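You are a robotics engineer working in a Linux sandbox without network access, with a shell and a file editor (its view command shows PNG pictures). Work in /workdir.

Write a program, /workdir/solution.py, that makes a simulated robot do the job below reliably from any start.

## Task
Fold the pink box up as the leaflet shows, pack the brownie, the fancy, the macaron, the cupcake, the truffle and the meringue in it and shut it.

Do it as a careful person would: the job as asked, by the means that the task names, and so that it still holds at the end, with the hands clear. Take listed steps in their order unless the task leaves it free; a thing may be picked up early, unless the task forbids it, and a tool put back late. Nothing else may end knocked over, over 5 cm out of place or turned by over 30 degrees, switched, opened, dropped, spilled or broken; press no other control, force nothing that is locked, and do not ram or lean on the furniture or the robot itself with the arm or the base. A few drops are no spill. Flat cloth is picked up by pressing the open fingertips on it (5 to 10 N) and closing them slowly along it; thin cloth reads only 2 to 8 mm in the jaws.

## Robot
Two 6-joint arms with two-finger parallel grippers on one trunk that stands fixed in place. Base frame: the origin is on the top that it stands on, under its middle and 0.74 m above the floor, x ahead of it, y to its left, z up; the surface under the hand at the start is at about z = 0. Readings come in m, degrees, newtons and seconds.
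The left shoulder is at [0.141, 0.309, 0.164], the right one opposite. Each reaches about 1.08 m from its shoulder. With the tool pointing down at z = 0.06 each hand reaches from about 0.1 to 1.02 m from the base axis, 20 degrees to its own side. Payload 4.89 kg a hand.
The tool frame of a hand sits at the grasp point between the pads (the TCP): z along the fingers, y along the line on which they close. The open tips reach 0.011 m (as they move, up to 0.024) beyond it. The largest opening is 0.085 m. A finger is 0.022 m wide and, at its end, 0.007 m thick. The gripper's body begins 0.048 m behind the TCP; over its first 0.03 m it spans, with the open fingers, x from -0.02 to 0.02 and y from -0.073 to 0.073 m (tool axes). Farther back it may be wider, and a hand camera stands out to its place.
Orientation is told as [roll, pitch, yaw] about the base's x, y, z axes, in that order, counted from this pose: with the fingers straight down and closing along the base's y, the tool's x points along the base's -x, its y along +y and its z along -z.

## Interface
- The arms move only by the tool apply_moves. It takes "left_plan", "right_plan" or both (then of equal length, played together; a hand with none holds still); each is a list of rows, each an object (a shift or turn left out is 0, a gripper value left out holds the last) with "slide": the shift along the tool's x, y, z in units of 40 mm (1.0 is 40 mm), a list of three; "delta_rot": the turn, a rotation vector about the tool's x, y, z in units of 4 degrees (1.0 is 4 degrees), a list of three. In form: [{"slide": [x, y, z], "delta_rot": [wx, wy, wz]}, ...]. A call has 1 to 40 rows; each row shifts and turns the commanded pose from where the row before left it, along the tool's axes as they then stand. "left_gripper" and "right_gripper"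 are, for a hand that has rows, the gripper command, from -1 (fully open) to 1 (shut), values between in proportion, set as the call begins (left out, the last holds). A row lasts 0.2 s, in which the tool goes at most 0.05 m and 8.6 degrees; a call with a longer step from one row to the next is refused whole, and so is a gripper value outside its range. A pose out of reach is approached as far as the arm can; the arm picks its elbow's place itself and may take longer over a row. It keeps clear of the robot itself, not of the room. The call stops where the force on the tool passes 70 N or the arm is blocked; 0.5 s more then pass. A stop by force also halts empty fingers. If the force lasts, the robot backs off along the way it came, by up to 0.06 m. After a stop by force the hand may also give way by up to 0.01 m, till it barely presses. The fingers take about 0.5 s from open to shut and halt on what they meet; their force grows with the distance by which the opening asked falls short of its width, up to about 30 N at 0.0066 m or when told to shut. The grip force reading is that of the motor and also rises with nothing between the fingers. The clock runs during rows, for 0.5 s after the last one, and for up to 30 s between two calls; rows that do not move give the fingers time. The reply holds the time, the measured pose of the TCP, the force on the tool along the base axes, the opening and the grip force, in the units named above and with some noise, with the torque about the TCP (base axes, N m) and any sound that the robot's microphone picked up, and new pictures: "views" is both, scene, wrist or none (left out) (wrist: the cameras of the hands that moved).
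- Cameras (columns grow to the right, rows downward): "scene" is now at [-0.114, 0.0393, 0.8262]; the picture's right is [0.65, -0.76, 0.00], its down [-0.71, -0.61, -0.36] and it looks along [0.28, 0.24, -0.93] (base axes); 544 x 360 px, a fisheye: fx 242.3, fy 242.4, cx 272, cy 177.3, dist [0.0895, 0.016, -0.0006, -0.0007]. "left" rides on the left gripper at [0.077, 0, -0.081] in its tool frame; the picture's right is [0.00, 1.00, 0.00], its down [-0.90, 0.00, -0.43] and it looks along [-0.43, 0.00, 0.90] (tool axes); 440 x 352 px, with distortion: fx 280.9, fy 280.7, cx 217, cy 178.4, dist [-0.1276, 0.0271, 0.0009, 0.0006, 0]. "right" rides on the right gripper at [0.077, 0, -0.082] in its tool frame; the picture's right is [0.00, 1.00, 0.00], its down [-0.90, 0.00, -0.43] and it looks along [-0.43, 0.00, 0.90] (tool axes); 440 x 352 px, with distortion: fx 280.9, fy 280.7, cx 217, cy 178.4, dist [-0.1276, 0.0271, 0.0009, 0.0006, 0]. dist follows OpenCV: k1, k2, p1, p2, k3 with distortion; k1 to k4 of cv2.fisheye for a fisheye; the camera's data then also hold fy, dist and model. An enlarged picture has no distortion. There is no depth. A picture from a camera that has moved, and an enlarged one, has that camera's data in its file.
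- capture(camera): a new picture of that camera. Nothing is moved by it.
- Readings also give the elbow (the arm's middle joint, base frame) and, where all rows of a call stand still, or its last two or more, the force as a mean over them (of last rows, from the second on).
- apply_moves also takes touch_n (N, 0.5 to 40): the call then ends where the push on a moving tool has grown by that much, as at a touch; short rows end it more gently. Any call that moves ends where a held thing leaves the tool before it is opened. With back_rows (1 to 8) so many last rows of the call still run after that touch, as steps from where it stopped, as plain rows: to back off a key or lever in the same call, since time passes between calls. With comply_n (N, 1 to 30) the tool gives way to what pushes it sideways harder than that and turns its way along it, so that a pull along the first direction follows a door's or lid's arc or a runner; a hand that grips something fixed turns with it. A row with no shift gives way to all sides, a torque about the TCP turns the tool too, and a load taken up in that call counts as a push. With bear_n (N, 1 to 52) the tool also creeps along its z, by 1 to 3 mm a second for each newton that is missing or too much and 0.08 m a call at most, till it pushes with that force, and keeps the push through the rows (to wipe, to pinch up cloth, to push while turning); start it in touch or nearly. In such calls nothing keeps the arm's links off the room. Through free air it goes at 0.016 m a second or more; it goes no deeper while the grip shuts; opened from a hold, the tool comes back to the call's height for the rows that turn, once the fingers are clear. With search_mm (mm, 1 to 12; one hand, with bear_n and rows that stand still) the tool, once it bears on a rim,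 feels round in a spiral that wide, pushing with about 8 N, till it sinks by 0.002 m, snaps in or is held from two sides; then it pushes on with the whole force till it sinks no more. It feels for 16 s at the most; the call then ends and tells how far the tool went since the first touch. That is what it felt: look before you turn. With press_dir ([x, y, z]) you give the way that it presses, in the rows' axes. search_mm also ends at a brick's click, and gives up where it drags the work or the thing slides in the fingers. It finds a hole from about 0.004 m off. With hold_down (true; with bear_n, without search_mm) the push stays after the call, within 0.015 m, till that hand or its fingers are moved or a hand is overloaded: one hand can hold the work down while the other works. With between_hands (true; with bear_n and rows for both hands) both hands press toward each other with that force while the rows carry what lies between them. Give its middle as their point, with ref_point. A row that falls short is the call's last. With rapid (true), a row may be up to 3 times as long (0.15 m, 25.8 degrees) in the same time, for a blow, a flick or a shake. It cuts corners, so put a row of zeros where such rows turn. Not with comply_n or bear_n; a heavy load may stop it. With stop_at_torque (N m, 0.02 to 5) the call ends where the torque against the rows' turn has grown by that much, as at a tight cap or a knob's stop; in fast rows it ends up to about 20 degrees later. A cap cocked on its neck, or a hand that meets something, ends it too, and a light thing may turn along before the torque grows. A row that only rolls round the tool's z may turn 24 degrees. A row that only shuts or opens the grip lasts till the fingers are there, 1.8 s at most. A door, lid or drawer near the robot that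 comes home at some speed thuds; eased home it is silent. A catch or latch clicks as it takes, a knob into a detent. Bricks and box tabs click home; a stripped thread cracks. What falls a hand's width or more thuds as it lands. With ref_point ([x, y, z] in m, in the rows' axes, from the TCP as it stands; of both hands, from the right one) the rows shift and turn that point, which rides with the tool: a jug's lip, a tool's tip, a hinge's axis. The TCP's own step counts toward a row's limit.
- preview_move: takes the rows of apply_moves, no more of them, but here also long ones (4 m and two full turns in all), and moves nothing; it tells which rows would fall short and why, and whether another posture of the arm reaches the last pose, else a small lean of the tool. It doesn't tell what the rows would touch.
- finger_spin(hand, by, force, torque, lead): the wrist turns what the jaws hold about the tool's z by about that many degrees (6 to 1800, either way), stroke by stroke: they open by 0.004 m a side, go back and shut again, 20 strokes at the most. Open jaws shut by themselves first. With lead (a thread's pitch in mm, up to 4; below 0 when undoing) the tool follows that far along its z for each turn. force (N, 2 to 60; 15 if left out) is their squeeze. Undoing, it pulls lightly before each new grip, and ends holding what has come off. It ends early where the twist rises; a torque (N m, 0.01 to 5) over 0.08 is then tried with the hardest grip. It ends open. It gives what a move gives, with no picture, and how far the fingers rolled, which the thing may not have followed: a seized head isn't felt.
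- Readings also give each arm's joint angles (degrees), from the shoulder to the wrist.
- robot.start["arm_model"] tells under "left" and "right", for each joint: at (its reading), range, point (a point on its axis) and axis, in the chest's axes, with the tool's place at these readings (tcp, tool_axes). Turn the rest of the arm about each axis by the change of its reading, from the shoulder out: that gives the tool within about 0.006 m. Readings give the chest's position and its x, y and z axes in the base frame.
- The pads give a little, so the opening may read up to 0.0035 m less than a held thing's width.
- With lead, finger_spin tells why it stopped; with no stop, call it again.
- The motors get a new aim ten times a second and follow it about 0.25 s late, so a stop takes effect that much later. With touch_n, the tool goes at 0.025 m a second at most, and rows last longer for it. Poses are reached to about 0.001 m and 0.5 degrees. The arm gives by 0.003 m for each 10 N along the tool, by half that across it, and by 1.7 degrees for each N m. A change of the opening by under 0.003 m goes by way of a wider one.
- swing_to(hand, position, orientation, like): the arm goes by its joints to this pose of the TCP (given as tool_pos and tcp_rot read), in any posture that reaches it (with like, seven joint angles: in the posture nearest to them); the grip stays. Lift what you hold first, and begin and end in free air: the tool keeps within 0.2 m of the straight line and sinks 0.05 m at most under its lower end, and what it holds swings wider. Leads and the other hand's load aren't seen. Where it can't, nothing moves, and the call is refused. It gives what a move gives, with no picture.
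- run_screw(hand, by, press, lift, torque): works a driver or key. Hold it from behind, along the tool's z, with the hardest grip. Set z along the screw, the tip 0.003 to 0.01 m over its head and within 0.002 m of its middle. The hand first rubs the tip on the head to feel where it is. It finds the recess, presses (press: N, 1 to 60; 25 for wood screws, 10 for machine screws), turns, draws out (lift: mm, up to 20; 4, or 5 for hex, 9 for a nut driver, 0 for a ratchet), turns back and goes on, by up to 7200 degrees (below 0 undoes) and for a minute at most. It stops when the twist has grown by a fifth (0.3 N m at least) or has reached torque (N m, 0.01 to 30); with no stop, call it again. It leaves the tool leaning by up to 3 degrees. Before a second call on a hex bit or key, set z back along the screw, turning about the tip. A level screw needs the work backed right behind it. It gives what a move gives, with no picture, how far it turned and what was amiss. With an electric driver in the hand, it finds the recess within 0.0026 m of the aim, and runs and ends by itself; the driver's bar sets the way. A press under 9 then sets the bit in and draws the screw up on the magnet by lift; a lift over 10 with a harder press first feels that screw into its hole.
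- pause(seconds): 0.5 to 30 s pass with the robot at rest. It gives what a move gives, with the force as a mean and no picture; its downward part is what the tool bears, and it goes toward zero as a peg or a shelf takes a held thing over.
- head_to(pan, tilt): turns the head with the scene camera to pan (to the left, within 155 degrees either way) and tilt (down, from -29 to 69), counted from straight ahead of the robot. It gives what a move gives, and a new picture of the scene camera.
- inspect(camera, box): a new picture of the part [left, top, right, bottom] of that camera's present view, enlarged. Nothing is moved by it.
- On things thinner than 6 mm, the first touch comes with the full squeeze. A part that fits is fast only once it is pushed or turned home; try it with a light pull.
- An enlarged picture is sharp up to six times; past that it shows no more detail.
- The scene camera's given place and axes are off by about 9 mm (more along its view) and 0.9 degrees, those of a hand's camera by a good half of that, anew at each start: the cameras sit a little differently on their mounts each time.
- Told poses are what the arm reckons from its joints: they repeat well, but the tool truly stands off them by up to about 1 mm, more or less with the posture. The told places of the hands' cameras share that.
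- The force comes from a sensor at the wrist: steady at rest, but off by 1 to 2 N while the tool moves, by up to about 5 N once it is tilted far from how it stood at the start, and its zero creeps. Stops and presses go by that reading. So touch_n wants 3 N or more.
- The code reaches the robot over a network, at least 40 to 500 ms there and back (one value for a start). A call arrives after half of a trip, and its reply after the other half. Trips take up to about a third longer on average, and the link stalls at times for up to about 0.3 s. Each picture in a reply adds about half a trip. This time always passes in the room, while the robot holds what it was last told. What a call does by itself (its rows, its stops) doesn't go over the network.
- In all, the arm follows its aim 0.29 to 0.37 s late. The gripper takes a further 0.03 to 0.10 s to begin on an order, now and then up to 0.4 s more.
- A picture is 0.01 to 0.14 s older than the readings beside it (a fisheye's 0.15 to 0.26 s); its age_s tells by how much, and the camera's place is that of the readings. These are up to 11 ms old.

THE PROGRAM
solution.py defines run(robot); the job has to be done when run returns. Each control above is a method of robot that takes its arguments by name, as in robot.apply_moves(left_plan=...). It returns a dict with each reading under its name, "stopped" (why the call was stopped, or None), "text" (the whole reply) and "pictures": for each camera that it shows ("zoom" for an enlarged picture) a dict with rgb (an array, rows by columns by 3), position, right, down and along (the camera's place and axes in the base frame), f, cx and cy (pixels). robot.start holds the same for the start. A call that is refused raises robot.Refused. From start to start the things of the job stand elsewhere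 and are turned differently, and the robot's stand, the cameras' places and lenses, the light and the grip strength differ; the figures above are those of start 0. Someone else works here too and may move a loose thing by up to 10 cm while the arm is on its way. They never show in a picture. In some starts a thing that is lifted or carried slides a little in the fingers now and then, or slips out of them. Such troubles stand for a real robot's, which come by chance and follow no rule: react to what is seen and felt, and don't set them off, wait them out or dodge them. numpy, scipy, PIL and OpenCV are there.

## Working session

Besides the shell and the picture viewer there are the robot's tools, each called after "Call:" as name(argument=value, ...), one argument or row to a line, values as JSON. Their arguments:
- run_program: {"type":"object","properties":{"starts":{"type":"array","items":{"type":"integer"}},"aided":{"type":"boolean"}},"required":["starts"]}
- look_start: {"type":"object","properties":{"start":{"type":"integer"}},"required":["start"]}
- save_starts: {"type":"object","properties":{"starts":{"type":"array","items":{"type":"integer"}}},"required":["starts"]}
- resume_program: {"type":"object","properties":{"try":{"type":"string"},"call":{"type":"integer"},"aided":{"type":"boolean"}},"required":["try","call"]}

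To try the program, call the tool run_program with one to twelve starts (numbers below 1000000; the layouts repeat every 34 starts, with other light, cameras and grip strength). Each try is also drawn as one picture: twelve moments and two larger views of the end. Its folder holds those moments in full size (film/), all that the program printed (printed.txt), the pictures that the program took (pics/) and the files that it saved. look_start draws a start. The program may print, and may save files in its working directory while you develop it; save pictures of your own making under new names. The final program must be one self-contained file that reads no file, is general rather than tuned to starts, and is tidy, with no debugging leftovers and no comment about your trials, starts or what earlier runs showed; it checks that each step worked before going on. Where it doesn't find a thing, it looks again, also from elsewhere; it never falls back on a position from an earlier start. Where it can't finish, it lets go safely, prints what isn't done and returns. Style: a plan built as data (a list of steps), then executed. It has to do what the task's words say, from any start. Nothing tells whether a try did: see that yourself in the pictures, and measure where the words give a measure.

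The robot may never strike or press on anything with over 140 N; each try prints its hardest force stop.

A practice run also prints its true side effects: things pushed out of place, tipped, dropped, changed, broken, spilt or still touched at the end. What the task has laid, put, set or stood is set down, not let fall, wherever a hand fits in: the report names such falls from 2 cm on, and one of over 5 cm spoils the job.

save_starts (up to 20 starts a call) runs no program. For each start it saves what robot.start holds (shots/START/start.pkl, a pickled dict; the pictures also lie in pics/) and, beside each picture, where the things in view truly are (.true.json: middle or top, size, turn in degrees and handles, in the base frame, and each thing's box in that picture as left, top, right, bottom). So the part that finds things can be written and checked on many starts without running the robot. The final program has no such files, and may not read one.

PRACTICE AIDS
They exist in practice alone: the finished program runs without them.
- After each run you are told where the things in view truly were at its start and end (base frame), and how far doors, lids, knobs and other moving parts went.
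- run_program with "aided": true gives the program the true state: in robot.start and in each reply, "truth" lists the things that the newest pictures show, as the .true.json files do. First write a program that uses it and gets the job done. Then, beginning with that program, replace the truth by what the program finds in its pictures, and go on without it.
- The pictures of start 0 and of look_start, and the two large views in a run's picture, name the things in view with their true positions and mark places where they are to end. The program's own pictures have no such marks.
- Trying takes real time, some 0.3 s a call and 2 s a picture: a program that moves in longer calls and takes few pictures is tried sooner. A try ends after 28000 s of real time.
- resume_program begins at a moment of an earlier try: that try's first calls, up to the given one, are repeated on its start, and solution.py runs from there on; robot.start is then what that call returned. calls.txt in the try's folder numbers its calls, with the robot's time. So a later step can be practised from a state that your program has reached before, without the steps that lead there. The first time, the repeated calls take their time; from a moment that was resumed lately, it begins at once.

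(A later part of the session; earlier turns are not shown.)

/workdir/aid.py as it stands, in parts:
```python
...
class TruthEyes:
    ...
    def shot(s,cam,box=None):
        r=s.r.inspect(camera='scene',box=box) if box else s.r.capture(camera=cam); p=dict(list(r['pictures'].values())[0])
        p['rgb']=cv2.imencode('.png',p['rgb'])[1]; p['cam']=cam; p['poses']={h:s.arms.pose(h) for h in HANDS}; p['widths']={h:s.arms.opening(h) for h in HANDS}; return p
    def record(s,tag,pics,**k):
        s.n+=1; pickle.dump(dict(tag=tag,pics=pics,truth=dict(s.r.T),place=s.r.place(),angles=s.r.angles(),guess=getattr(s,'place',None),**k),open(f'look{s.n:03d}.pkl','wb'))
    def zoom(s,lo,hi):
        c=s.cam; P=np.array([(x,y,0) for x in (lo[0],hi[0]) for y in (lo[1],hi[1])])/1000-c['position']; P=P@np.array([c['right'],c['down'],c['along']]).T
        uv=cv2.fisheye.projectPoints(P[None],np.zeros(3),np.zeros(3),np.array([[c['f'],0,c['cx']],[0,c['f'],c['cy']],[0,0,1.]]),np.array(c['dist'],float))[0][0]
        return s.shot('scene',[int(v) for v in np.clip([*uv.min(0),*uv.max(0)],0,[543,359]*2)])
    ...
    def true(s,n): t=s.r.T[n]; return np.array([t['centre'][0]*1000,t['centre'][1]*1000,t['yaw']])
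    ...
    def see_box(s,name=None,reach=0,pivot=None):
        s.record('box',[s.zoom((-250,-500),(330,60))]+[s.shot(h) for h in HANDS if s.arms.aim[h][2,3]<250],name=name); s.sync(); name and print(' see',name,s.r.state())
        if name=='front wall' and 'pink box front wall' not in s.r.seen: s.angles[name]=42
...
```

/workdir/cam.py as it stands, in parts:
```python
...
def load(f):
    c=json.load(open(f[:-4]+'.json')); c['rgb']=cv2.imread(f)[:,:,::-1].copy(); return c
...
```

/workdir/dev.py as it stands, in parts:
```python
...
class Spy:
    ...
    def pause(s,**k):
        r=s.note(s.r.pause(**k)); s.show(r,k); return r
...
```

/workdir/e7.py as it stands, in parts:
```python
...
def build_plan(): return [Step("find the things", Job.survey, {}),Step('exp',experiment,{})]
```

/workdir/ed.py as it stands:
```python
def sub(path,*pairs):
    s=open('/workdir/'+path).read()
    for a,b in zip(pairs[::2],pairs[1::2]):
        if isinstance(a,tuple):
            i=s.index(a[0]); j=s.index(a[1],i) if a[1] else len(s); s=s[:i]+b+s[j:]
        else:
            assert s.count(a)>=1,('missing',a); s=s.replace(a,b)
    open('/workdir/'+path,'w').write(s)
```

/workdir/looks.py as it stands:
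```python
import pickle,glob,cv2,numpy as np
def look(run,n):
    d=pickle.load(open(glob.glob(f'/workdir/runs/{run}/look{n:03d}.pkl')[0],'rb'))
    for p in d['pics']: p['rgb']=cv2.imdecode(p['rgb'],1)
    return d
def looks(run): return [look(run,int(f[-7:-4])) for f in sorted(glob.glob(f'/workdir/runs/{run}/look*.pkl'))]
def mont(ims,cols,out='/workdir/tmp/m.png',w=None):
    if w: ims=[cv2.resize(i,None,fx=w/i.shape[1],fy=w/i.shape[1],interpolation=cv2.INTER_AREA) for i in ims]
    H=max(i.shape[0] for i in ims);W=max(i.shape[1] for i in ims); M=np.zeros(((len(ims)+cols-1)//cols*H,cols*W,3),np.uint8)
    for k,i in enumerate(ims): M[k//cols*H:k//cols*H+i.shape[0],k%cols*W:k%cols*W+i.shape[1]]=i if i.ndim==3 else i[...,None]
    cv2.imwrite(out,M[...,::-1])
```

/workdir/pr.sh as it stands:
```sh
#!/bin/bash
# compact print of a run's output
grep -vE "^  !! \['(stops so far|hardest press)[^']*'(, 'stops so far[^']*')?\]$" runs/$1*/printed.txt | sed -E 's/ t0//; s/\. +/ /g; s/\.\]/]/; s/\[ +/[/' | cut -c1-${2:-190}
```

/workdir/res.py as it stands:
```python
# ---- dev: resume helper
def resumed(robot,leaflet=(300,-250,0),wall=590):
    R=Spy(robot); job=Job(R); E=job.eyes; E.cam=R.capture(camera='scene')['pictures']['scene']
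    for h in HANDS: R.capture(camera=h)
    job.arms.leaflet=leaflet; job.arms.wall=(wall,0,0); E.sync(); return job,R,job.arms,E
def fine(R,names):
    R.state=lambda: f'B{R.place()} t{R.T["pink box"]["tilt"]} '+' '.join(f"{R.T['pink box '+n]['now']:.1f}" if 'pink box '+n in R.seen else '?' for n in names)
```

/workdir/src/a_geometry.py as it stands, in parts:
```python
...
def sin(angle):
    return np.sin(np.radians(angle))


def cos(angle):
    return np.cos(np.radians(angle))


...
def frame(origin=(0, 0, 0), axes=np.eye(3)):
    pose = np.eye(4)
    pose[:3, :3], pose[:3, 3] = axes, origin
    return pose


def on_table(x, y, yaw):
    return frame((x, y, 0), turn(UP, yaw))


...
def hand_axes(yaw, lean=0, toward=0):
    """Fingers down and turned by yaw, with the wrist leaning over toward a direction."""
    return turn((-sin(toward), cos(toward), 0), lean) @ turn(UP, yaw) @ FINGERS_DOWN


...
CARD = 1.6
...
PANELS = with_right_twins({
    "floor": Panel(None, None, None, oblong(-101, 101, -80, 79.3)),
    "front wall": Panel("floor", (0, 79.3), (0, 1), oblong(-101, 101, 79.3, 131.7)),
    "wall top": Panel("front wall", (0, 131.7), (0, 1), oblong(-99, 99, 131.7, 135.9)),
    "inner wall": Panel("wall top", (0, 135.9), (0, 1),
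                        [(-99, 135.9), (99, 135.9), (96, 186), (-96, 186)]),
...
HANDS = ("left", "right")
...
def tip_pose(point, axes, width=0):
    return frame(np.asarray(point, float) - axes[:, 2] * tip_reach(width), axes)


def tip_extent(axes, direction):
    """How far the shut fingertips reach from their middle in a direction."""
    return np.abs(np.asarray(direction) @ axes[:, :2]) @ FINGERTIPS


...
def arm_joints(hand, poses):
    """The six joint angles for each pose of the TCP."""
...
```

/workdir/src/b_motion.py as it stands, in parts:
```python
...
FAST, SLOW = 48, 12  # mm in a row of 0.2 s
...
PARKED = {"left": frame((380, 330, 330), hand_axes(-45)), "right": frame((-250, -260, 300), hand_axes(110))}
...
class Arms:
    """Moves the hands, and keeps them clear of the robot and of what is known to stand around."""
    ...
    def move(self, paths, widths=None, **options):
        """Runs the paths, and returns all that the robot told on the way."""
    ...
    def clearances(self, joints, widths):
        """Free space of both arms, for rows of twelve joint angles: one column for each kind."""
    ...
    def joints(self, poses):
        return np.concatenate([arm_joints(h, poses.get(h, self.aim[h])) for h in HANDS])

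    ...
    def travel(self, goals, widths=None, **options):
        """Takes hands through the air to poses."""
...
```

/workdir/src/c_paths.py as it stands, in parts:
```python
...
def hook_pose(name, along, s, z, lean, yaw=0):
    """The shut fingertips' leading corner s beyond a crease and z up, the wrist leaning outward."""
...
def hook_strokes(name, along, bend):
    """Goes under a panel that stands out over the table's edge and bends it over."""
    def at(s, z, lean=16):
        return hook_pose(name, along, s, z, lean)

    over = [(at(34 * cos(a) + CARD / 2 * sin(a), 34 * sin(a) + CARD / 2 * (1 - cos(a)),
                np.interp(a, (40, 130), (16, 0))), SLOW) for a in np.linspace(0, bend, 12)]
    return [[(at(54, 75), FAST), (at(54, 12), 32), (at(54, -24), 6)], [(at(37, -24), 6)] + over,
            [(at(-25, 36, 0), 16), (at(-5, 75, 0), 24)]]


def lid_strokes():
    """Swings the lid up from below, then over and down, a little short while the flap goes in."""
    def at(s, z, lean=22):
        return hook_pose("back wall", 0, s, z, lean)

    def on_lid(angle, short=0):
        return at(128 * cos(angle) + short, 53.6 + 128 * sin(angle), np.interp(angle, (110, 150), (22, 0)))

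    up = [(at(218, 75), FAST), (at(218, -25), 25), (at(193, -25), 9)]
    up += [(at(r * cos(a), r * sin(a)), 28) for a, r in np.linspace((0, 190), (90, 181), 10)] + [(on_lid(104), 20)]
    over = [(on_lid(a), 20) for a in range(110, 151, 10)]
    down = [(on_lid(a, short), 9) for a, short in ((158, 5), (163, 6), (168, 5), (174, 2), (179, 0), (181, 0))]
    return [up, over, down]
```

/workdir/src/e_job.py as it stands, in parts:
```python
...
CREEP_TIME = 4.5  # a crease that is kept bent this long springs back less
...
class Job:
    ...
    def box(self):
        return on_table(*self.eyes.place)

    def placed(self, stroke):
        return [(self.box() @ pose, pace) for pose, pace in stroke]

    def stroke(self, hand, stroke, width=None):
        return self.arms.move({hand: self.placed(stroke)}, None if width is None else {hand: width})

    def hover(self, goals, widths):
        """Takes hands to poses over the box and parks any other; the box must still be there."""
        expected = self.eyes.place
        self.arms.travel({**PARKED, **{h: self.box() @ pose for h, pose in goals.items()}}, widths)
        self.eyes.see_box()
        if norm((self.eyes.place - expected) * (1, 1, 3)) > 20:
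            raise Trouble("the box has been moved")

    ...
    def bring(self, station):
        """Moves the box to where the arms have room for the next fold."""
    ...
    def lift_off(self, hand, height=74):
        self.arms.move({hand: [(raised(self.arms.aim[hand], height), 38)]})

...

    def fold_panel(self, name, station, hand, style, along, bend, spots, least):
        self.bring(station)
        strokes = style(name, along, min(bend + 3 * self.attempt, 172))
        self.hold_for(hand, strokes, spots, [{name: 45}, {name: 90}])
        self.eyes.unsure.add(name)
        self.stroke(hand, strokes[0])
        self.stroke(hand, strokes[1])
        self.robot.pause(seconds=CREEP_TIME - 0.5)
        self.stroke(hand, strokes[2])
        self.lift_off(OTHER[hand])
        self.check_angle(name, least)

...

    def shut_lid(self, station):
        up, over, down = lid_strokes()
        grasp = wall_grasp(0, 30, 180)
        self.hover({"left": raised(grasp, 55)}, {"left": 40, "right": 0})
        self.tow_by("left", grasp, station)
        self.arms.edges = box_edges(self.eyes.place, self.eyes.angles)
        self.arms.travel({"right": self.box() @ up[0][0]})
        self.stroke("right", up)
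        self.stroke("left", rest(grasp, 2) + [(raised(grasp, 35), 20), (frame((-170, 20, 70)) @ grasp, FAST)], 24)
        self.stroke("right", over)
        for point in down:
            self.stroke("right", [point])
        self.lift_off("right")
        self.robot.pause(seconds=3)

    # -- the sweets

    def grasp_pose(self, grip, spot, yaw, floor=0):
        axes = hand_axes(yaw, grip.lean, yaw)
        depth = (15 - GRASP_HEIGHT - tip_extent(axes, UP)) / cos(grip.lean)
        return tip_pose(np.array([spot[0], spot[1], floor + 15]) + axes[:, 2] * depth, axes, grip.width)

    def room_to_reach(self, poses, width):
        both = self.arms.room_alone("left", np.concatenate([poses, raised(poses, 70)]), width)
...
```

```bash
cd /workdir && ./pr.sh 049_start12 160 | tail -40; sed -n '1,3p' runs/049_start12/calls.txt; python3 - <<'E'
import json,glob
t=json.load(open(glob.glob('shots/0/pics/*scene*.true.json')[0]))
print(type(t))
for x in (t if isinstance(t,list) else t.get('things',t)):
    print(json.dumps(x)[:420])
E
```

```text
# pack the brownie 448
 sweet brownie [-260 357 11] 0
 sweet brownie [-50.7 -37.1  13 ] 0
# pack the fancy 480
 sweet fancy [-409.3  -72.9   12 ] 0
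 sweet fancy [46 -37 14] 0
# pack the macaron 504
 sweet macaron [-355 136 12] 0
 sweet macaron [-42.8  34.5  14 ] 0
# pack the cupcake 523
 sweet cupcake [-630.4  372.2   18 ] 0
  !! ['stopped in row 7 (left hand): the held thing left the tool; the commanded pose is now the measured one']
544 L7 o36.4 g1.0 F[1,0,0] B[136 -182 -88] iw=92 wt=87
Could not pack the cupcake: a move was cut short: stopped in row 7 (left hand): the held thing left the tool; the commanded pose is now the measured one.
 sweet cupcake [47 33 20] 0
 sweet cupcake [46 33 20] 0
# pack the truffle 594
 sweet truffle [-377 241 13] 0
 sweet truffle [-1 -45 15] 0
# pack the meringue 616
 sweet meringue [-569 226 16] 0
 sweet meringue [0 23 18] 0
# shut the lid 642
644 L2 o40.3 g0.1 F[1,0,1] R2 o0.0 g24.0 F[-1,0,0] B[135 -193 -90]
646 L3 o40.3 g0.0 F[2,0,0] B[135 -193 -90]
649 L8 o6.4 g34.1 F[1,-1,1] B[106 -195 -90] iw=94
652 R9 o0.0 g23.6 F[0,0,0] B[106 -195 -90]
658 R29 o0.0 g24.1 F[-2,1,-1] B[106 -195 -90] l=13
661 L8 o24.4 g0.1 F[2,0,0] B[106 -195 -90] bw=90
664 R9 o0.0 g23.9 F[-1,0,1] B[112 -195 -90] l=58
665 R2 o0.0 g24.3 F[-1,0,1] B[112 -195 -90] l=66
666 R2 o0.0 g23.9 F[0,0,1] B[112 -195 -90] l=71
667 R2 o0.0 g23.6 F[0,1,1] B[112 -195 -90] l=76
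668 R2 o0.0 g24.4 F[-1,0,1] B[112 -195 -90] l=83
670 R2 o0.0 g23.8 F[-1,0,1] B[112 -195 -90] l=89
671 R1 o0.0 g24.3 F[0,1,1] B[112 -195 -90] l=91
672 R2 o0.0 g23.7 F[0,0,0] B[112 -195 -90] l=66
676 B[112 -195 -90]
# take the hands away 672
The box is folded, packed and shut.
1 1.4 s apply_moves
2 3.1 s preview_move
3 8.2 s apply_moves
<class 'dict'>
{"name": "pink box", "centre": [0.028, -0.153, 0.001], "size": [0.202, 0.159, 0.002], "yaw": 171.0, "tilt": 0, "foot_top_z": [0.0, 0.002], "box": [310, 232, 381, 313]}
{"name": "brownie", "centre": [0.132, 0.234, 0.011], "size": [0.046, 0.034, 0.022], "yaw": 96.0, "tilt": 0, "foot_top_z": [0.0, 0.022], "box": [266, 170, 281, 185]}
{"name": "pink box inside", "top": [0.028, -0.154, 0.002], "size": [0.176, 0.126], "yaw": 171.0}
{"name": "fancy", "centre": [0.0, 0.118, 0.012], "size": [0.04, 0.04, 0.024], "yaw": 76.0, "tilt": 0, "foot_top_z": [0.0, 0.024], "box": [266, 219, 282, 235]}
{"name": "macaron", "centre": [-0.007, 0.282, 0.012], "size": [0.041, 0.041, 0.023], "yaw": 158.0, "tilt": 0, "foot_top_z": [0.0, 0.023], "box": [231, 191, 244, 204]}
{"name": "cupcake", "centre": [0.516, 0.293, 0.018], "size": [0.04, 0.04, 0.037], "yaw": 25.0, "tilt": 0, "foot_top_z": [0.0, 0.037], "box": [317, 99, 326, 109]}
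{"name": "truffle", "centre": [0.435, 0.336, 0.013], "size": [0.031, 0.031, 0.027], "yaw": -91.0, "tilt": 0, "foot_top_z": [0.0, 0.027], "box": [298, 106, 306, 114]}
{"name": "meringue", "centre": [0.117, 0.109, 0.016], "size": [0.04, 0.04, 0.031], "yaw": 134.0, "tilt": 0, "foot_top_z": [0.0, 0.031], "box": [293, 197, 303, 209]}
{"name": "leaflet", "centre": [0.391, -0.153, 0.133], "size": [0.42, 0.193, 0.265], "yaw": -83.0, "tilt": 0, "foot_top_z": [0.0, 0.265], "box": [337, 110, 492, 247]}
{"name": "pink box left front ear", "centre": [0.169, -0.067, 0.001], "handles": [[0.162, -0.043, 0.001]], "moves": "turns", "axis": [0.99, -0.15, 0.0], "pivot": [0.165, -0.096, 0.001], "now": -0.0, "shut_open": [90.0, 0.0], "box": [336, 213, 357, 234]}
```

```bash
cd /workdir && python3 - <<'E'
import json,glob
t=json.load(open(glob.glob('shots/0/pics/*scene*.true.json')[0]))
print({k:v for k,v in t.items() if k!='things'})
for x in t['things']:
    if 'now' in x: print(x['name'],x['shut_open'],x['pivot'],x['handles'])
E
ls pics start0 start0/pics | head -40; grep -l -i leaflet runs/*/solution.py | head -3; ls runs/00[1-4]*/pics | head -40
```

```text
{'time_s': 0.0}
pink box left front ear [90.0, 0.0] [0.165, -0.096, 0.001] [[0.162, -0.043, 0.001]]
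pics:

start0:
pics

start0/pics:
000_left.json
000_left.png
000_right.json
000_right.png
000_scene.json
000_scene.png
runs/019_start3/solution.py
runs/020_start3/solution.py
runs/021_start3/solution.py
runs/002_start1/pics:
000_left.json
000_left.png
000_right.json
000_right.png
000_scene.json
000_scene.png

runs/003_start11/pics:
000_left.json
000_left.png
000_right.json
000_right.png
000_scene.json
000_scene.png
001_zoom.json
001_zoom.png
002_zoom.json
002_zoom.png
003_zoom.json
003_zoom.png
004_zoom.json
004_zoom.png
005_zoom.json
005_zoom.png
006_zoom.json
006_zoom.png
```

View /workdir/runs/050_start12/film.png

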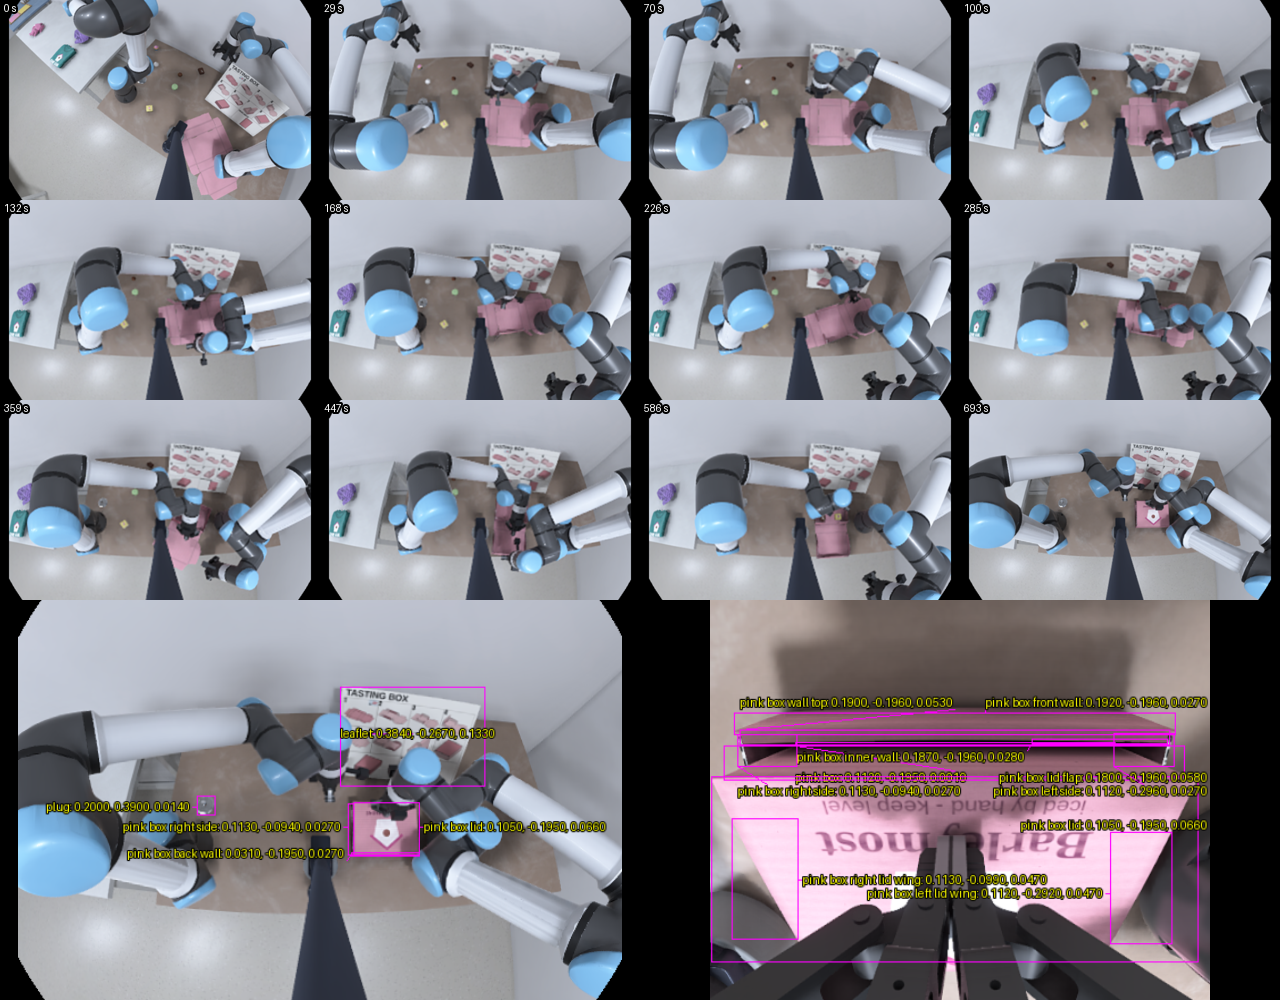

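```bash
cd /workdir && python3 - <<'E'
import cv2,glob
from looks import *
fs=sorted(glob.glob('runs/003_start11/pics/*zoom.png'))
print(len(fs))
ims=[cv2.imread(f)[...,::-1] for f in fs]
mont(ims,4,w=400)
E
```

```text
6
```

View /workdir/tmp/m.png

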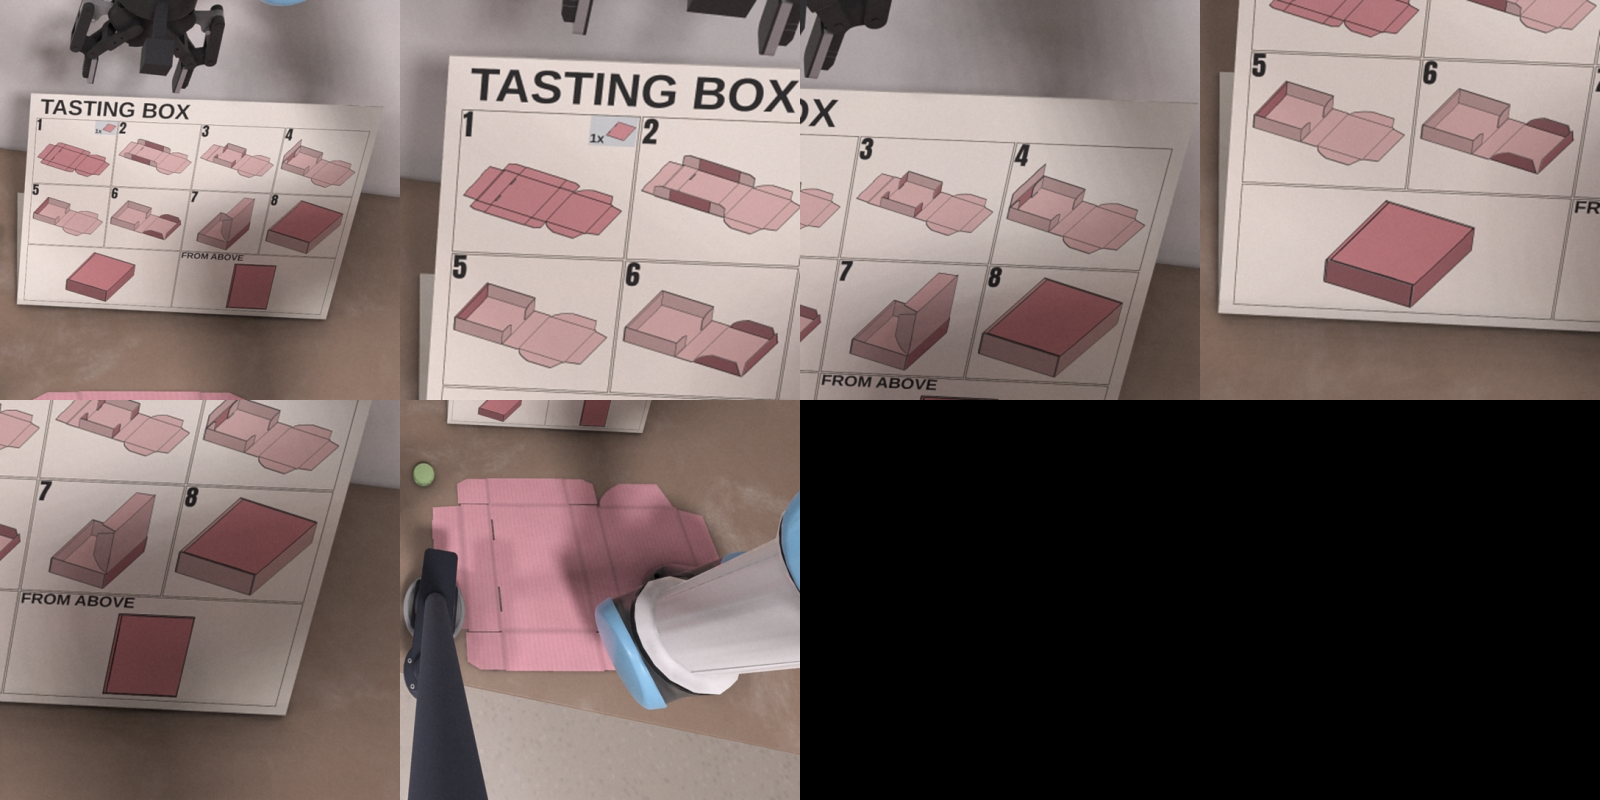

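```bash
cd /workdir && cat dry.sh tmp/dry.py load.py tmp/fake.py; grep -n "" runs/049_start12/calls.txt | awk '{print $1,$2,$4}' | sed -n '205,300p' | tr '\n' ';' | sed 's/[0-9]*://g; s/apply_moves/a/g; s/preview_move/p/g; s/capture/c/g; s/inspect/i/g'; ./pr.sh 049_start12 140 | sed -n '/raise and/,/pack the br/p'; cat runs/051*/printed.txt
```

```text
export OMP_NUM_THREADS=1; cd /workdir
(timeout 560 python3 tmp/dry.py 0 1 2 3 4 5 6 7 8 9 10 11 > tmp/a.txt 2>&1 &  timeout 560 python3 tmp/dry.py 12 13 14 15 16 17 18 19 21 22 23 > tmp/b.txt 2>&1; wait); cat tmp/a.txt tmp/b.txt | cut -c1-230
"""kinematic dry run of the whole plan on the saved layouts"""
import sys,io,contextlib; sys.path.insert(0,'/workdir')
exec(open('/workdir/load.py').read())
exec(open('/workdir/aid.py').read()); T=pickle.load(open('/workdir/tmp/truth.pkl','rb'))
class Fake:
    class Refused(Exception): pass
    def __init__(s,n):
        st=pickle.load(open(f'/workdir/shots/{n}/start.pkl','rb')); s.start=st; s.T=T[n]; s.t=0; s.w={h:85 for h in HANDS}; s.low=np.full(4,999.); s.P=dict(Arms(s).aim)
    def rep(s):
        r={'text':'click click','stopped':None,'time_s':s.t}
        for h,p in s.P.items(): r.update({h+'_tool_pos':p[:3,3]/1000,h+'_tcp_rot':Rotation.from_matrix(p[:3,:3]@FINGERS_DOWN).as_euler('xyz',degrees=True),h+'_opening':max(s.w[h],2)/1000,h+'_wrist_force':[0,0,20],h+'_grasp_force':3})
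        return r
    def apply_moves(s,**k):
        n=len(k.get('left_plan') or k['right_plan']); s.t+=n*.2+.85; J=[]
        for h in HANDS:
            if h+'_gripper' in k: s.w[h]=(1-k[h+'_gripper'])*42.5
        for i in range(n):
            for h in HANDS:
                if h+'_plan' in k:
                    r=k[h+'_plan'][i]; assert norm(np.array(r['slide']))<=1.25 and norm(np.array(r['delta_rot']))<=2.15
                    s.P[h]=s.P[h]@frame(np.multiply(r['slide'],40),turn(r['delta_rot'],4))
            J.append(s.A.joints(s.P))
        c=s.A.clearances(np.array(J),s.w)[:,[0,3,6]].min(0)
        if n>1 and np.abs(np.diff(J,axis=0)).max()>90: c[0]=-900-np.abs(np.diff(J,axis=0)).max(0).argmax()
        lf=carry(np.linalg.inv(on_table(*s.A.leaflet)),box_edges(s.E.place,s.E.angles).reshape(-1,3)) if s.A.leaflet else np.array([[-99,0,0]])
        s.low=np.minimum(s.low,[*c,np.maximum(-lf[:,0]+lf[:,2]*.65,np.abs(lf[:,1])-210).min()]); return s.rep()
    def pause(s,seconds): s.t+=seconds; return s.rep()
    def preview_move(s,**k): return {'text':''}
class Eyes(TruthEyes):
    def survey(s,a):
        x=s.r.T['pink box']; s.place=np.array([x['centre'][0]*1000,x['centre'][1]*1000,x['yaw']%360-180]); s.arms.leaflet=leaflet_of(s.r.T['leaflet']); s.arms.wall=wall_of(s.r.T['leaflet']); s.find_sweets(); s.see_box()
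    def find_sweets(s,c=None): TruthEyes.find_sweets(s,None); s.sweets.setdefault('truffle',np.array([148,302,0.]))
    def see_box(s,name=None,reach=0,pivot=None):
        if pivot and pivot not in s.packed:
            s.packed.add(pivot); d=12*np.sign(pivot[0]*pivot[1]); p=carry(on_table(*s.place),(*pivot,0)); s.place=np.array([*(p+turn(UP,d)@(np.array([*s.place[:2],0])-p))[:2],s.place[2]+d])
        if name:
            s.angles[name]={'front wall':44,'lid flap':97}.get(name,90)
            if name.endswith('side'): s.angles.update({name[:-4]+e:-41 for e in ('front ear','back ear')})
        s.arms.edges=box_edges(s.place,s.angles)
    find_box=see_box
    def view(s,h): s.nv=getattr(s,'nv',0)+1
    def calibrate(s,v): pass
    def see_sweet(s,n): return s.sweets[n]
    def holds(s,*a): return True
    def lid_is_shut(s): return True
for n in [int(a) for a in sys.argv[1:]]:
    if n not in T: continue
    R=Fake(n); job=Job(R); R.A=job.arms; R.E=job.eyes; o=[]; t0=time.time()
    for st in build_plan():
        R.low[:]=999; f=io.StringIO(); t1=R.t
        with contextlib.redirect_stdout(f): ok=_co(job,st)
        g=''.join(w[0] for w in st.goal.split()[2:]) if st.goal[:4]=='fold' else st.goal.split()[-1]
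        if g not in('things','lbe') and (R.low[:2].min()<22 or R.low[2]<27 or R.low[3]<0 and g[1:]!='fe') or f.getvalue(): o.append(f"{g}{R.low.round().astype(int).tolist()}".replace(' ','')+f.getvalue().partition(':')[2][:45].strip())
        if g=='folding' and R.t>t1: o.append('ASIDE')
        if not ok: o.append('FAILED'); break
    print(n,round(R.t),f'{time.time()-t0:.0f}s v{job.eyes.nv}',*o,flush=True)
import sys,glob,time,pickle,itertools; sys.path.insert(0,'/workdir')
for _f in sorted(glob.glob('/workdir/src/*.py'))+['/workdir/dev.py']: exec(compile(open(_f).read(),_f,'exec'))
"""kinematic-only robot to dry-run plans"""
import sys; sys.path.insert(0,'/workdir')
from load import *
exec(open('/workdir/exp_common.py').read())
class Fake:
    class Refused(Exception): pass
    def __init__(s,place,angles={}):
        s.P={'left':frame((400,500,320),FINGERS_DOWN),'right':frame((470,40,290),FINGERS_DOWN)}; s.t=0; s.pl=np.array(place,float); s.an=dict(angles); s.start=s.rep(); s.gap=999
    def rep(s):
        r={'text':'','stopped':None,'time_s':s.t}
        for h,p in s.P.items(): r.update({h+'_tool_pos':p[:3,3]/1000,h+'_tcp_rot':Rotation.from_matrix(p[:3,:3]@FINGERS_DOWN).as_euler('xyz',degrees=True),h+'_opening':0,h+'_wrist_force':[0,0,0]})
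        return r
    def apply_moves(s,**k):
        n=len(k.get('left_plan') or k['right_plan']); s.t+=n*.2+.75
        for i in range(n):
            for h in HANDS:
                if h+'_plan' in k: r=k[h+'_plan'][i]; s.P[h]=s.P[h]@frame(np.multiply(r['slide'],40),turn(r['delta_rot'],4))
            s.gap=min(s.gap,capsule_gaps(*[v for h in HANDS for v in (arm_shape(h,arm_joints(h,s.P[h]),10)[1],RADII)]).min())
        return s.rep()
    def pause(s,seconds): s.t+=seconds; return s.rep()
    def place(s): return s.pl
    def angles(s): return s.an

    def preview_move(s,**k): return {'text':''}
205 318.6 a;206 318.8 i;207 319.2 c;208 319.5 c;209 325.8 a;210 326.9 a;211 327.1 p;212 330.6 a;213 333.4 a;214 337.5 a;215 339.3 a;216 341.2 a;217 342.4 a;218 342.6 i;219 342.9 c;220 343.3 p;221 344.9 a;222 345.2 i;223 345.5 c;224 347.0 a;225 351.5 a;226 353.3 a;227 353.9 p;228 358.7 a;229 358.9 i;230 359.3 c;231 359.6 c;232 359.9 p;233 361.6 a;234 364.2 a;235 368.5 a;236 373.2 pause;237 374.8 a;238 376.1 a;239 376.3 i;240 376.6 c;241 376.9 c;242 377.4 p;243 381.6 a;244 381.8 i;245 382.1 c;246 383.7 a;247 387.4 a;248 389.2 a;249 389.7 p;250 393.2 a;251 393.4 i;252 393.7 c;253 394.0 c;254 394.4 p;255 396.0 a;256 398.6 a;257 402.9 a;258 407.6 pause;259 409.3 a;260 410.5 a;261 410.7 i;262 411.1 c;263 411.4 c;264 411.8 p;265 416.7 a;266 416.9 i;267 417.2 c;268 418.8 a;269 422.4 a;270 424.3 a;271 425.3 p;272 430.7 a;273 430.9 i;274 431.2 c;275 431.6 c;276 431.9 p;277 433.6 a;278 436.2 a;279 440.4 a;280 445.1 pause;281 446.8 a;282 448.0 a;283 448.3 i;284 448.6 c;285 448.9 c;286 449.2 p;287 453.9 a;288 454.1 i;289 454.4 c;290 456.0 a;291 458.6 a;292 460.7 a;293 460.9 p;294 464.3 a;295 464.5 c;296 466.3 a;297 467.6 a;298 468.6 a;299 469.8 a;300 470.0 c;# raise and lock the front wall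 286
290 L11 o45.9 g0.0 F[0,0,0] R11 o45.9 g0.0 F[0,0,0] B[89 -163 -11]
292 L3 o45.9 g0.1 F[1,0,0] B[89 -163 -11]
295 L9 o2.0 g27.2 F[2,1,3] B[108 -182 -35]
297 L4 o45.9 g0.0 F[1,0,0] B[108 -182 -35]
303 L22 o0.0 g20.6 F[1,0,0] R22 o0.0 g26.4 F[0,0,0] B[108 -182 -35]
306 R4 o0.0 g23.9 F[-2,-4,23] B[108 -182 -35]
313 L32 o0.0 g20.3 F[1,0,1] B[107 -182 -35] iw=9
319 L25 o0.0 g20.4 F[1,0,0] B[107 -182 -35] iw=10 wt=2
 see front wall B[107 -182 -35] 
326 L27 o31.9 g1.2 F[2,0,4] B[107 -182 -35] iw=29 wt=23 fw=90
327 R1 o0.0 g26.3 F[0,0,0] B[107 -182 -35]
331 R13 o0.0 g26.3 F[0,0,0] B[107 -182 -35]
333 L10 o32.5 g0.8 F[1,1,3] B[108 -181 -35] iw=44 wt=102 lfe=90
338 L16 o6.4 g33.9 F[1,0,0] B[108 -181 -35] iw=106 wt=74 rfe=90
339 L4 o16.0 g0.2 F[1,0,-1] B[108 -181 -35] wt=78 iw=101 fw=90
  !! ['heard: click, click']
341 L5 o0.0 g24.1 F[0,2,7] B[108 -181 -35] wt=88 iw=91
342 L2 o0.0 g25.7 F[1,0,0] B[108 -181 -35]
# fold the left lid wing 342
 see left lid wing B[108 -196 -116] llw=93
# fold the right lid wing 376
 see right lid wing B[106 -150 -62] rlw=94 lbe=92
# fold the lid flap 410
 see lid flap B[145 -199 -98] lf=100
# pack the brownie 448
376 L6 o6.5 g26.7 F[2,0,3] B[ 108. -183. -35.] t0 90.0 74.1 106.3
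378 L5 o6.5 g27.7 F[1,1,4] B[ 107. -183. -35.] t6 89.8 74.2 106.2
380 L3 o6.5 g27.0 F[1,1,6] B[ 108. -182. -35.] t0 89.8 74.4 105.9
381 L1 o10.3 g0.0 F[1,1,0] B[ 108. -182. -35.] t0 89.6 79.8 99.3
383 L2 o10.3 g0.0 F[1,0,0] B[ 108. -182. -35.] t0 89.5 80.0 99.2
384 L2 o10.3 g0.1 F[1,0,0] B[ 108. -181. -35.] t0 89.5 80.3 98.8
386 L2 o10.8 g1.7 F[0,0,1] B[ 109. -180. -35.] t1 89.6 80.5 98.6
387 L2 o10.8 g1.9 F[0,0,0] B[ 109. -181. -35.] t4 89.6 80.6 98.6
389 L2 o10.8 g2.3 F[1,0,0] B[ 109. -180. -35.] t7 89.6 80.6 98.5
390 L2 o10.3 g0.9 F[1,0,-1] B[ 109. -180. -35.] t1 89.6 80.8 98.4
392 L2 o10.3 g0.0 F[1,0,0] B[ 109. -181. -35.] t0 89.5 80.9 98.3
393 L1 o6.5 g41.9 F[1,0,1] B[ 108. -182. -35.] t0 89.7 81.4 99.1
395 L1 o19.9 g0.0 F[1,0,0] B[ 108. -182. -35.] t0 89.5 81.7 97.5
```

```bash
cd /workdir && export OMP_NUM_THREADS=1 && cat > tmp/l1.py <<'E'
exec(open('/workdir/load.py').read())
HINGE=np.array([-80,52.8])
def on_lid(X,e,rho,lean):
    return hook_pose("back wall",X,-rho*cos(e)+.8*sin(e),52.8+rho*sin(e)+.8*cos(e),lean)
def on_flap(X,e,f,d,lean,yaw):
    y,z=HINGE+152*np.array([cos(e),sin(e)])+d*np.array([cos(e-f),sin(e-f)])
    return hook_pose("front wall",X,y+.8-79.3,z,lean,yaw)
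class R: start=pickle.load(open('/workdir/shots/0/start.pkl','rb'))
A=Arms(R); A.leaflet=(283,-200,0); A.wall=(585,0,0); B=on_table(106,-195,-90)
for XR,XL in ((0,0),(0,-45),(30,-45),(45,-60)):
  for lean,yaw in ((25,0),(25,180),(20,180),(32,0)):
    o=[]
    hold=hook_pose("front wall",XL,-6,54+7*np.tan(np.radians(lean)),lean,yaw)
    for l,r in ((hold,on_lid(XR,50,95,22)),(hold,on_lid(XR,35,90,22)),(on_flap(XL,22,35,46,lean,yaw),on_lid(XR,22,90,22)),(on_flap(XL,22,112,26,lean,yaw),on_lid(XR,22,90,22)),(on_flap(XL,13,110,21,lean,yaw),on_lid(XR,13,90,13)),(on_flap(XL,13,110,21,lean,yaw),on_lid(XR,13,90,22))):
        c=A.clearances(A.joints({'left':B@l,'right':B@r}),{'left':0,'right':0})[0,[0,3,6]]; o.append(c.round().astype(int).tolist())
    print(XR,XL,lean,yaw,*o,arm_joints('left',B@hold).round()[-1])
E
python3 tmp/l1.py | tr -d ','
```

```text
0 0 25 0 [59 71 44] [59 64 20] [57 46 25] [81 46 -20] [68 43 -42] [68 34 -19] 54.0
0 0 25 180 [19 71 83] [19 64 61] [14 46 62] [43 46 22] [30 43 2] [30 34 24] -126.0
0 0 20 180 [31 71 73] [31 64 50] [27 46 52] [56 46 12] [42 43 -9] [42 34 13] -123.0
0 0 32 0 [36 71 55] [36 64 32] [42 46 43] [57 46 -3] [44 43 -25] [44 34 -2] 50.0
0 -45 25 0 [62 71 50] [62 64 28] [57 46 33] [86 46 -3] [73 43 -12] [73 34 -3] 52.0
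0 -45 25 180 [19 71 89] [19 64 68] [14 46 70] [43 46 33] [30 43 16] [30 34 34] -128.0
0 -45 20 180 [31 71 79] [31 64 58] [27 46 60] [56 46 24] [42 43 8] [42 34 25] -125.0
0 -45 32 0 [42 71 61] [42 64 40] [42 46 49] [63 46 9] [51 43 -6] [51 34 9] 48.0
30 -45 25 0 [62 41 65] [62 36 46] [57 26 50] [86 26 23] [73 25 17] [73 13 23] 52.0
30 -45 25 180 [19 41 101] [19 36 81] [14 26 83] [43 26 51] [30 25 38] [30 13 52] -128.0
30 -45 20 180 [31 41 92] [31 36 73] [27 26 74] [56 26 44] [42 25 32] [42 13 45] -125.0
30 -45 32 0 [42 41 74] [42 36 55] [42 26 64] [63 26 31] [51 25 21] [51 13 31] 48.0
45 -60 25 0 [62 26 84] [62 20 69] [57 18 72] [86 18 51] [73 12 47] [73 4 51] 51.0
45 -60 25 180 [19 26 117] [19 20 100] [14 18 101] [43 18 74] [30 12 64] [30 4 75] -129.0
45 -60 20 180 [31 26 109] [31 20 92] [27 18 93] [56 18 68] [42 12 59] [42 4 69] -126.0
45 -60 32 0 [44 26 92] [44 20 76] [42 18 83] [65 18 57] [53 12 50] [53 4 57] 47.0
```

```bash
cd /workdir && python3 - <<'E'
from ed import sub
sub('src/c_paths.py',
"            [(at(-25, 36, 0), 16), (at(-5, 75, 0), 24)]]",
"            [(at(44 * cos(bend - 35), 44 * sin(bend - 35), 0), 16), (at(75 * cos(bend - 66), 75, 0), 24)]]",
("def lid_strokes():",None),'''def lid_point(slope, radius):
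    """Y and z of a point on the lid, when that stands at a slope over the box."""
    return np.array([-80 + radius * cos(slope), 52.8 + radius * sin(slope)])


def on_lid(slope, lean=22):
    axes, normal = hand_axes(-90, lean, -90), np.array([0, -sin(slope), cos(slope)])
    return tip_pose((10, *lid_point(slope, 88)) + normal * (CARD / 2 + tip_extent(axes, normal)), axes)


def at_front(y, z):
    return hook_pose("front wall", -68, y - PANELS["front wall"].crease[1], z, 22, 180)


def on_flap(slope, bend, depth):
    return at_front(*lid_point(slope, 152 + CARD / 2) + depth * np.array([cos(slope - bend), sin(slope - bend)]))


def lid_stroke():
    """Swings the lid up from below, and over till its wings are between the sides."""
    def at(s, z):
        return hook_pose("back wall", 10, s, z, 22)

    return ([(at(246, 75), FAST), (at(246, -25), 25), (at(193, -25), 12)]
            + [(at(r * cos(a), r * sin(a)), 28) for a, r in np.linspace((0, 190), (90, 145), 10)]
            + [(on_lid(slope), 10) for slope in range(80, 37, -7)])


def tuck_strokes():
    """The left hand bends the flap back while the right one lowers it behind the front wall."""
    steps = [(38, at_front(80, 70), 16), (38, on_flap(22, 30, 52), 25), (30, on_flap(22, 30, 52), 14)]
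    steps += [(slope, on_flap(slope, bend, depth), 9) for slope, bend, depth in
              ((22, 30, 52), (22, 45, 36), (22, 65, 32), (22, 85, 30), (22, 108, 30), (17, 108, 26), (12.5, 106, 21))]
    steps += [(12.5, at_front(95, 80), 16), (12.5, frame((-130, 0, 0)) @ at_front(95, 125), FAST)]
    return {"left": [(pose, pace) for _, pose, pace in steps],
            "right": [(on_lid(slope), pace) for slope, _, pace in steps]}


''')
sub('src/e_job.py',("    def shut_lid(self, station):","    # -- the sweets"),'''    def shut_lid(self, station):
        """Swings the lid over and tucks its flap in, whose spring then keeps it shut."""
        self.bring(station)
        swing = lid_stroke()
        self.hover({"left": at_front(70, 100), "right": swing[0][0]}, {"left": 0, "right": 0})
        self.stroke("left", [(at_front(70, 64), 20), (at_front(70, 53.5), 5)])
        self.stroke("right", swing)
        self.eyes.see_box()
        T = {hand: self.placed(stroke) for hand, stroke in tuck_strokes().items()}
        for i in range(len(T["left"])):
            self.arms.move({h: T[h][i:i + 1] for h in T})
            if i in (3, 7, 9): self.eyes.record('tuck', [self.eyes.shot(h) for h in HANDS])
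        self.stroke("right", [(on_lid(6, 12), 6), (on_lid(-2.5, 0), 4)])
        self.robot.pause(seconds=CREEP_TIME)
        self.stroke("right", [(on_lid(8, 0), 4)])
        self.lift_off("right")
        self.robot.pause(seconds=3)

''',
"along, bend, spots, least):","along, bend, spots, least, wait=CREEP_TIME):",
"self.robot.pause(seconds=CREEP_TIME - 0.5)\n        self.stroke(hand, strokes[2])","if wait:\n            self.robot.pause(seconds=wait - 0.5)\n        self.stroke(hand, strokes[2])")
E
cat > e9.py <<'E'
def run(robot):
    job,R,A,E=resumed(robot,(287,-267,0),591); E.fixed.add('inner wall')
    S={s.goal:s for s in build_plan()}; R.quiet=True
    job.fold_panel(**{**S['fold the lid flap'].settings,'bend':103,'least':30,'wait':0})
    job.bring((106,-195,-90)); R.quiet=False; fine(R,('back wall','lid','lid flap','left lid wing'))
    job.shut_lid((106,-195,-90))
    A.travel(PARKED); E.see_box(); R.pause(seconds=15); R.pause(seconds=15)
E
./mk.sh dev.py aid.py res.py e9.py
```

```text
built
```

Call:
resume_program(
  try="049_start12",
  call=270,
  aided=true,
)

```text
start 12: the program ran to its end; ended at 538 s after 62 calls; force stops 0; side effects: none; picture: runs/052_start12/film.png
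truly, at the start (base frame, m): pink box middle [0.053, -0.201, 0.001], turned 143.0 degrees; brownie middle [0.491, 0.07, 0.011], turned -133.0 degrees; pink box inside top [0.052, -0.202, 0.002], turned 143.0 degrees; fancy middle [0.054, 0.222, 0.012], turned -143.0 degrees; macaron middle [0.271, 0.167, 0.012], turned 96.0 degrees; cupcake middle [0.486, 0.461, 0.018], turned 132.0 degrees; truffle middle [0.375, 0.184, 0.013], turned 108.0 degrees; meringue middle [0.36, 0.376, 0.016], turned -93.0 degrees; leaflet middle [0.383, -0.267, 0.133], turned -96.0 degrees; pink box left front ear middle [0.218, -0.193, 0.001], turned to -0.0 degrees (shut 90.0, open 0.0); pink box inner wall middle [0.151, -0.072, 0.001], turned to -0.0 degrees (shut 90.0, open 0.0); pink box wall top middle [0.134, -0.094, 0.001], turned to -0.0 degrees (shut 90.0, open 0.0); pink box front wall middle [0.117, -0.117, 0.001], turned to -0.0 degrees (shut 90.0, open 0.0)
truly, at the end (base frame, m): pink box middle [0.098, -0.209, 0.001], turned 101.0 degrees; brownie middle [0.491, 0.07, 0.011], turned -133.0 degrees; fancy middle [0.054, 0.222, 0.012], turned -143.0 degrees; macaron middle [0.271, 0.167, 0.012], turned 96.0 degrees; cupcake middle [0.486, 0.461, 0.018], turned 132.0 degrees; truffle middle [0.375, 0.184, 0.013], turned 108.0 degrees; meringue middle [0.36, 0.376, 0.016], turned -93.0 degrees; plug middle [0.2, 0.39, 0.014], turned -168.0 degrees; pink box lid middle [0.072, -0.213, 0.1], turned to 57.9 degrees (shut 90.0, open 0.0); pink box back wall middle [0.016, -0.224, 0.027], turned to 83.3 degrees (shut 90.0, open 0.0); pink box right back ear middle [0.008, -0.151, 0.026], turned to 89.7 degrees (shut 90.0, open 0.0); pink box right lid wing middle [0.069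, -0.116, 0.087], turned to 94.2 degrees (shut 90.0, open 0.0); pink box left lid wing middle [0.105, -0.305, 0.087], turned to 92.8 degrees (shut 90.0, open 0.0); pink box lid flap middle [0.15, -0.199, 0.155], turned to 19.7 degrees (shut 90.0, open 0.0)
truly, parts that move: pink box left front ear turns from 90 (shut) to 0 (open) degrees: -0 at the start, -77.2 to 156.7 on the way, 89.6 at the end; pink box inner wall turns from 90 (shut) to 0 (open) degrees: -0 at the start, -0 to 106.1 on the way, 92.4 at the end; pink box wall top turns from 90 (shut) to 0 (open) degrees: -0 at the start, -0 to 102.3 on the way, 86.8 at the end; pink box front wall turns from 90 (shut) to 0 (open) degrees: -0 at the start, -0 to 90.5 on the way, 89.5 at the end; pink box right lid wing turns from 90 (shut) to 0 (open) degrees: 0 at the start, 0 to 163.2 on the way, 94.2 at the end; pink box right back ear turns from 90 (shut) to 0 (open) degrees: 0 at the start, -78.7 to 157.2 on the way, 89.7 at the end; pink box lid turns from 90 (shut) to 0 (open) degrees: 0 at the start, 0 to 88.6 on the way, 57.9 at the end; pink box lid flap turns from 90 (shut) to 0 (open) degrees: 0 at the start, 0 to 102 on the way, 19.7 at the end
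 see lid flap B[ 145. -198.  -98.] t0 lf=50 rbe=92 lbe=92 rlw=94 llw=93 rs=91
458 L12 o0.0 g23.8 F[1,0,0] R12 o0.0 g24.0 F[-1,0,-1] B[ 106. -195. -90.] t0 ? -0.0 50.1 92.9
461 L5 o0.0 g24.7 F[1,1,10] B[ 106. -195. -90.] t0 ? -0.0 50.1 92.9
470 R40 o0.0 g23.8 F[-1,0,0] B[ 108. -196. -90.] t0 ? 50.8 49.9 92.9
472 L2 o0.0 g24.1 F[1,0,0] R2 o0.0 g23.8 F[-1,1,0] B[ 111. -196. -90.] t0 90.5 50.5 49.9 92.9
473 L2 o0.0 g23.6 F[1,0,0] R2 o0.0 g23.9 F[-1,0,0] B[ 111. -196. -90.] t0 90.5 50.4 49.9 92.9
474 L1 o0.0 g23.9 F[1,0,0] R1 o0.0 g24.1 F[-1,0,0] B[ 112. -196. -90.] t0 90.5 58.9 49.9 92.9
476 L2 o0.0 g23.4 F[1,-1,0] R2 o0.0 g24.5 F[-1,0,0] B[ 112. -196. -90.] t0 90.5 66.9 49.9 92.9
478 L3 o0.0 g23.9 F[1,0,1] R3 o0.0 g23.9 F[-1,1,0] B[ 112. -196. -90.] t0 90.5 66.9 50.4 92.9
479 L2 o0.0 g23.4 F[1,-1,1] R2 o0.0 g23.8 F[-1,1,-1] B[ 107. -200. -86.] t0 90.5 68.8 55.8 92.9
480 L2 o0.0 g23.4 F[1,-1,0] R2 o0.0 g23.4 F[-1,0,-1] B[ 101. -207. -82.] t0 90.5 70.3 55.9 92.9
482 L2 o0.0 g23.9 F[2,0,0] R2 o0.0 g24.4 F[-1,1,-1] B[ 96. -209. -79.] t0 89.8 72.0 58.8 92.9
483 L1 o0.0 g24.1 F[1,0,0] R1 o0.0 g23.6 F[-1,1,0] B[ 96. -209. -79.] t0 90.5 75.3 54.0 92.9
484 L1 o0.0 g23.7 F[1,0,0] R1 o0.0 g23.9 F[0,0,0] B[ 97. -209. -79.] t0 90.5 79.3 51.0 92.9
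486 L2 o0.0 g24.4 F[1,0,0] R2 o0.0 g23.8 F[0,0,0] B[ 97. -209. -79.] t0 90.5 79.3 51.0 92.9
488 L3 o0.0 g23.8 F[1,0,0] R3 o0.0 g23.9 F[-1,0,0] B[ 97. -209. -79.] t0 90.5 79.4 51.0 92.9
490 R6 o0.0 g23.9 F[-5,-1,17] B[ 97. -208. -79.] t0 90.5 88.6 3.0 92.8
495 B[ 98. -208. -79.] t0 90.5 88.6 2.4 92.8
497 R5 o0.0 g23.9 F[-1,0,0] B[ 98. -209. -79.] t0 89.4 84.3 19.5 92.8
498 R2 o0.0 g24.0 F[0,1,0] B[ 98. -209. -79.] t0 83.6 59.3 19.7 92.8
502 B[ 98. -209. -79.] t0 83.6 59.3 19.7 92.8
506 L17 o0.0 g24.0 F[1,0,0] R17 o0.0 g24.3 F[0,1,1] B[ 98. -209. -79.] t0 83.3 57.9 19.7 92.8
522 B[ 98. -209. -79.] t0 83.3 57.9 19.7 92.8
538 B[ 98. -209. -79.] t0 83.3 57.9 19.7 92.8
```

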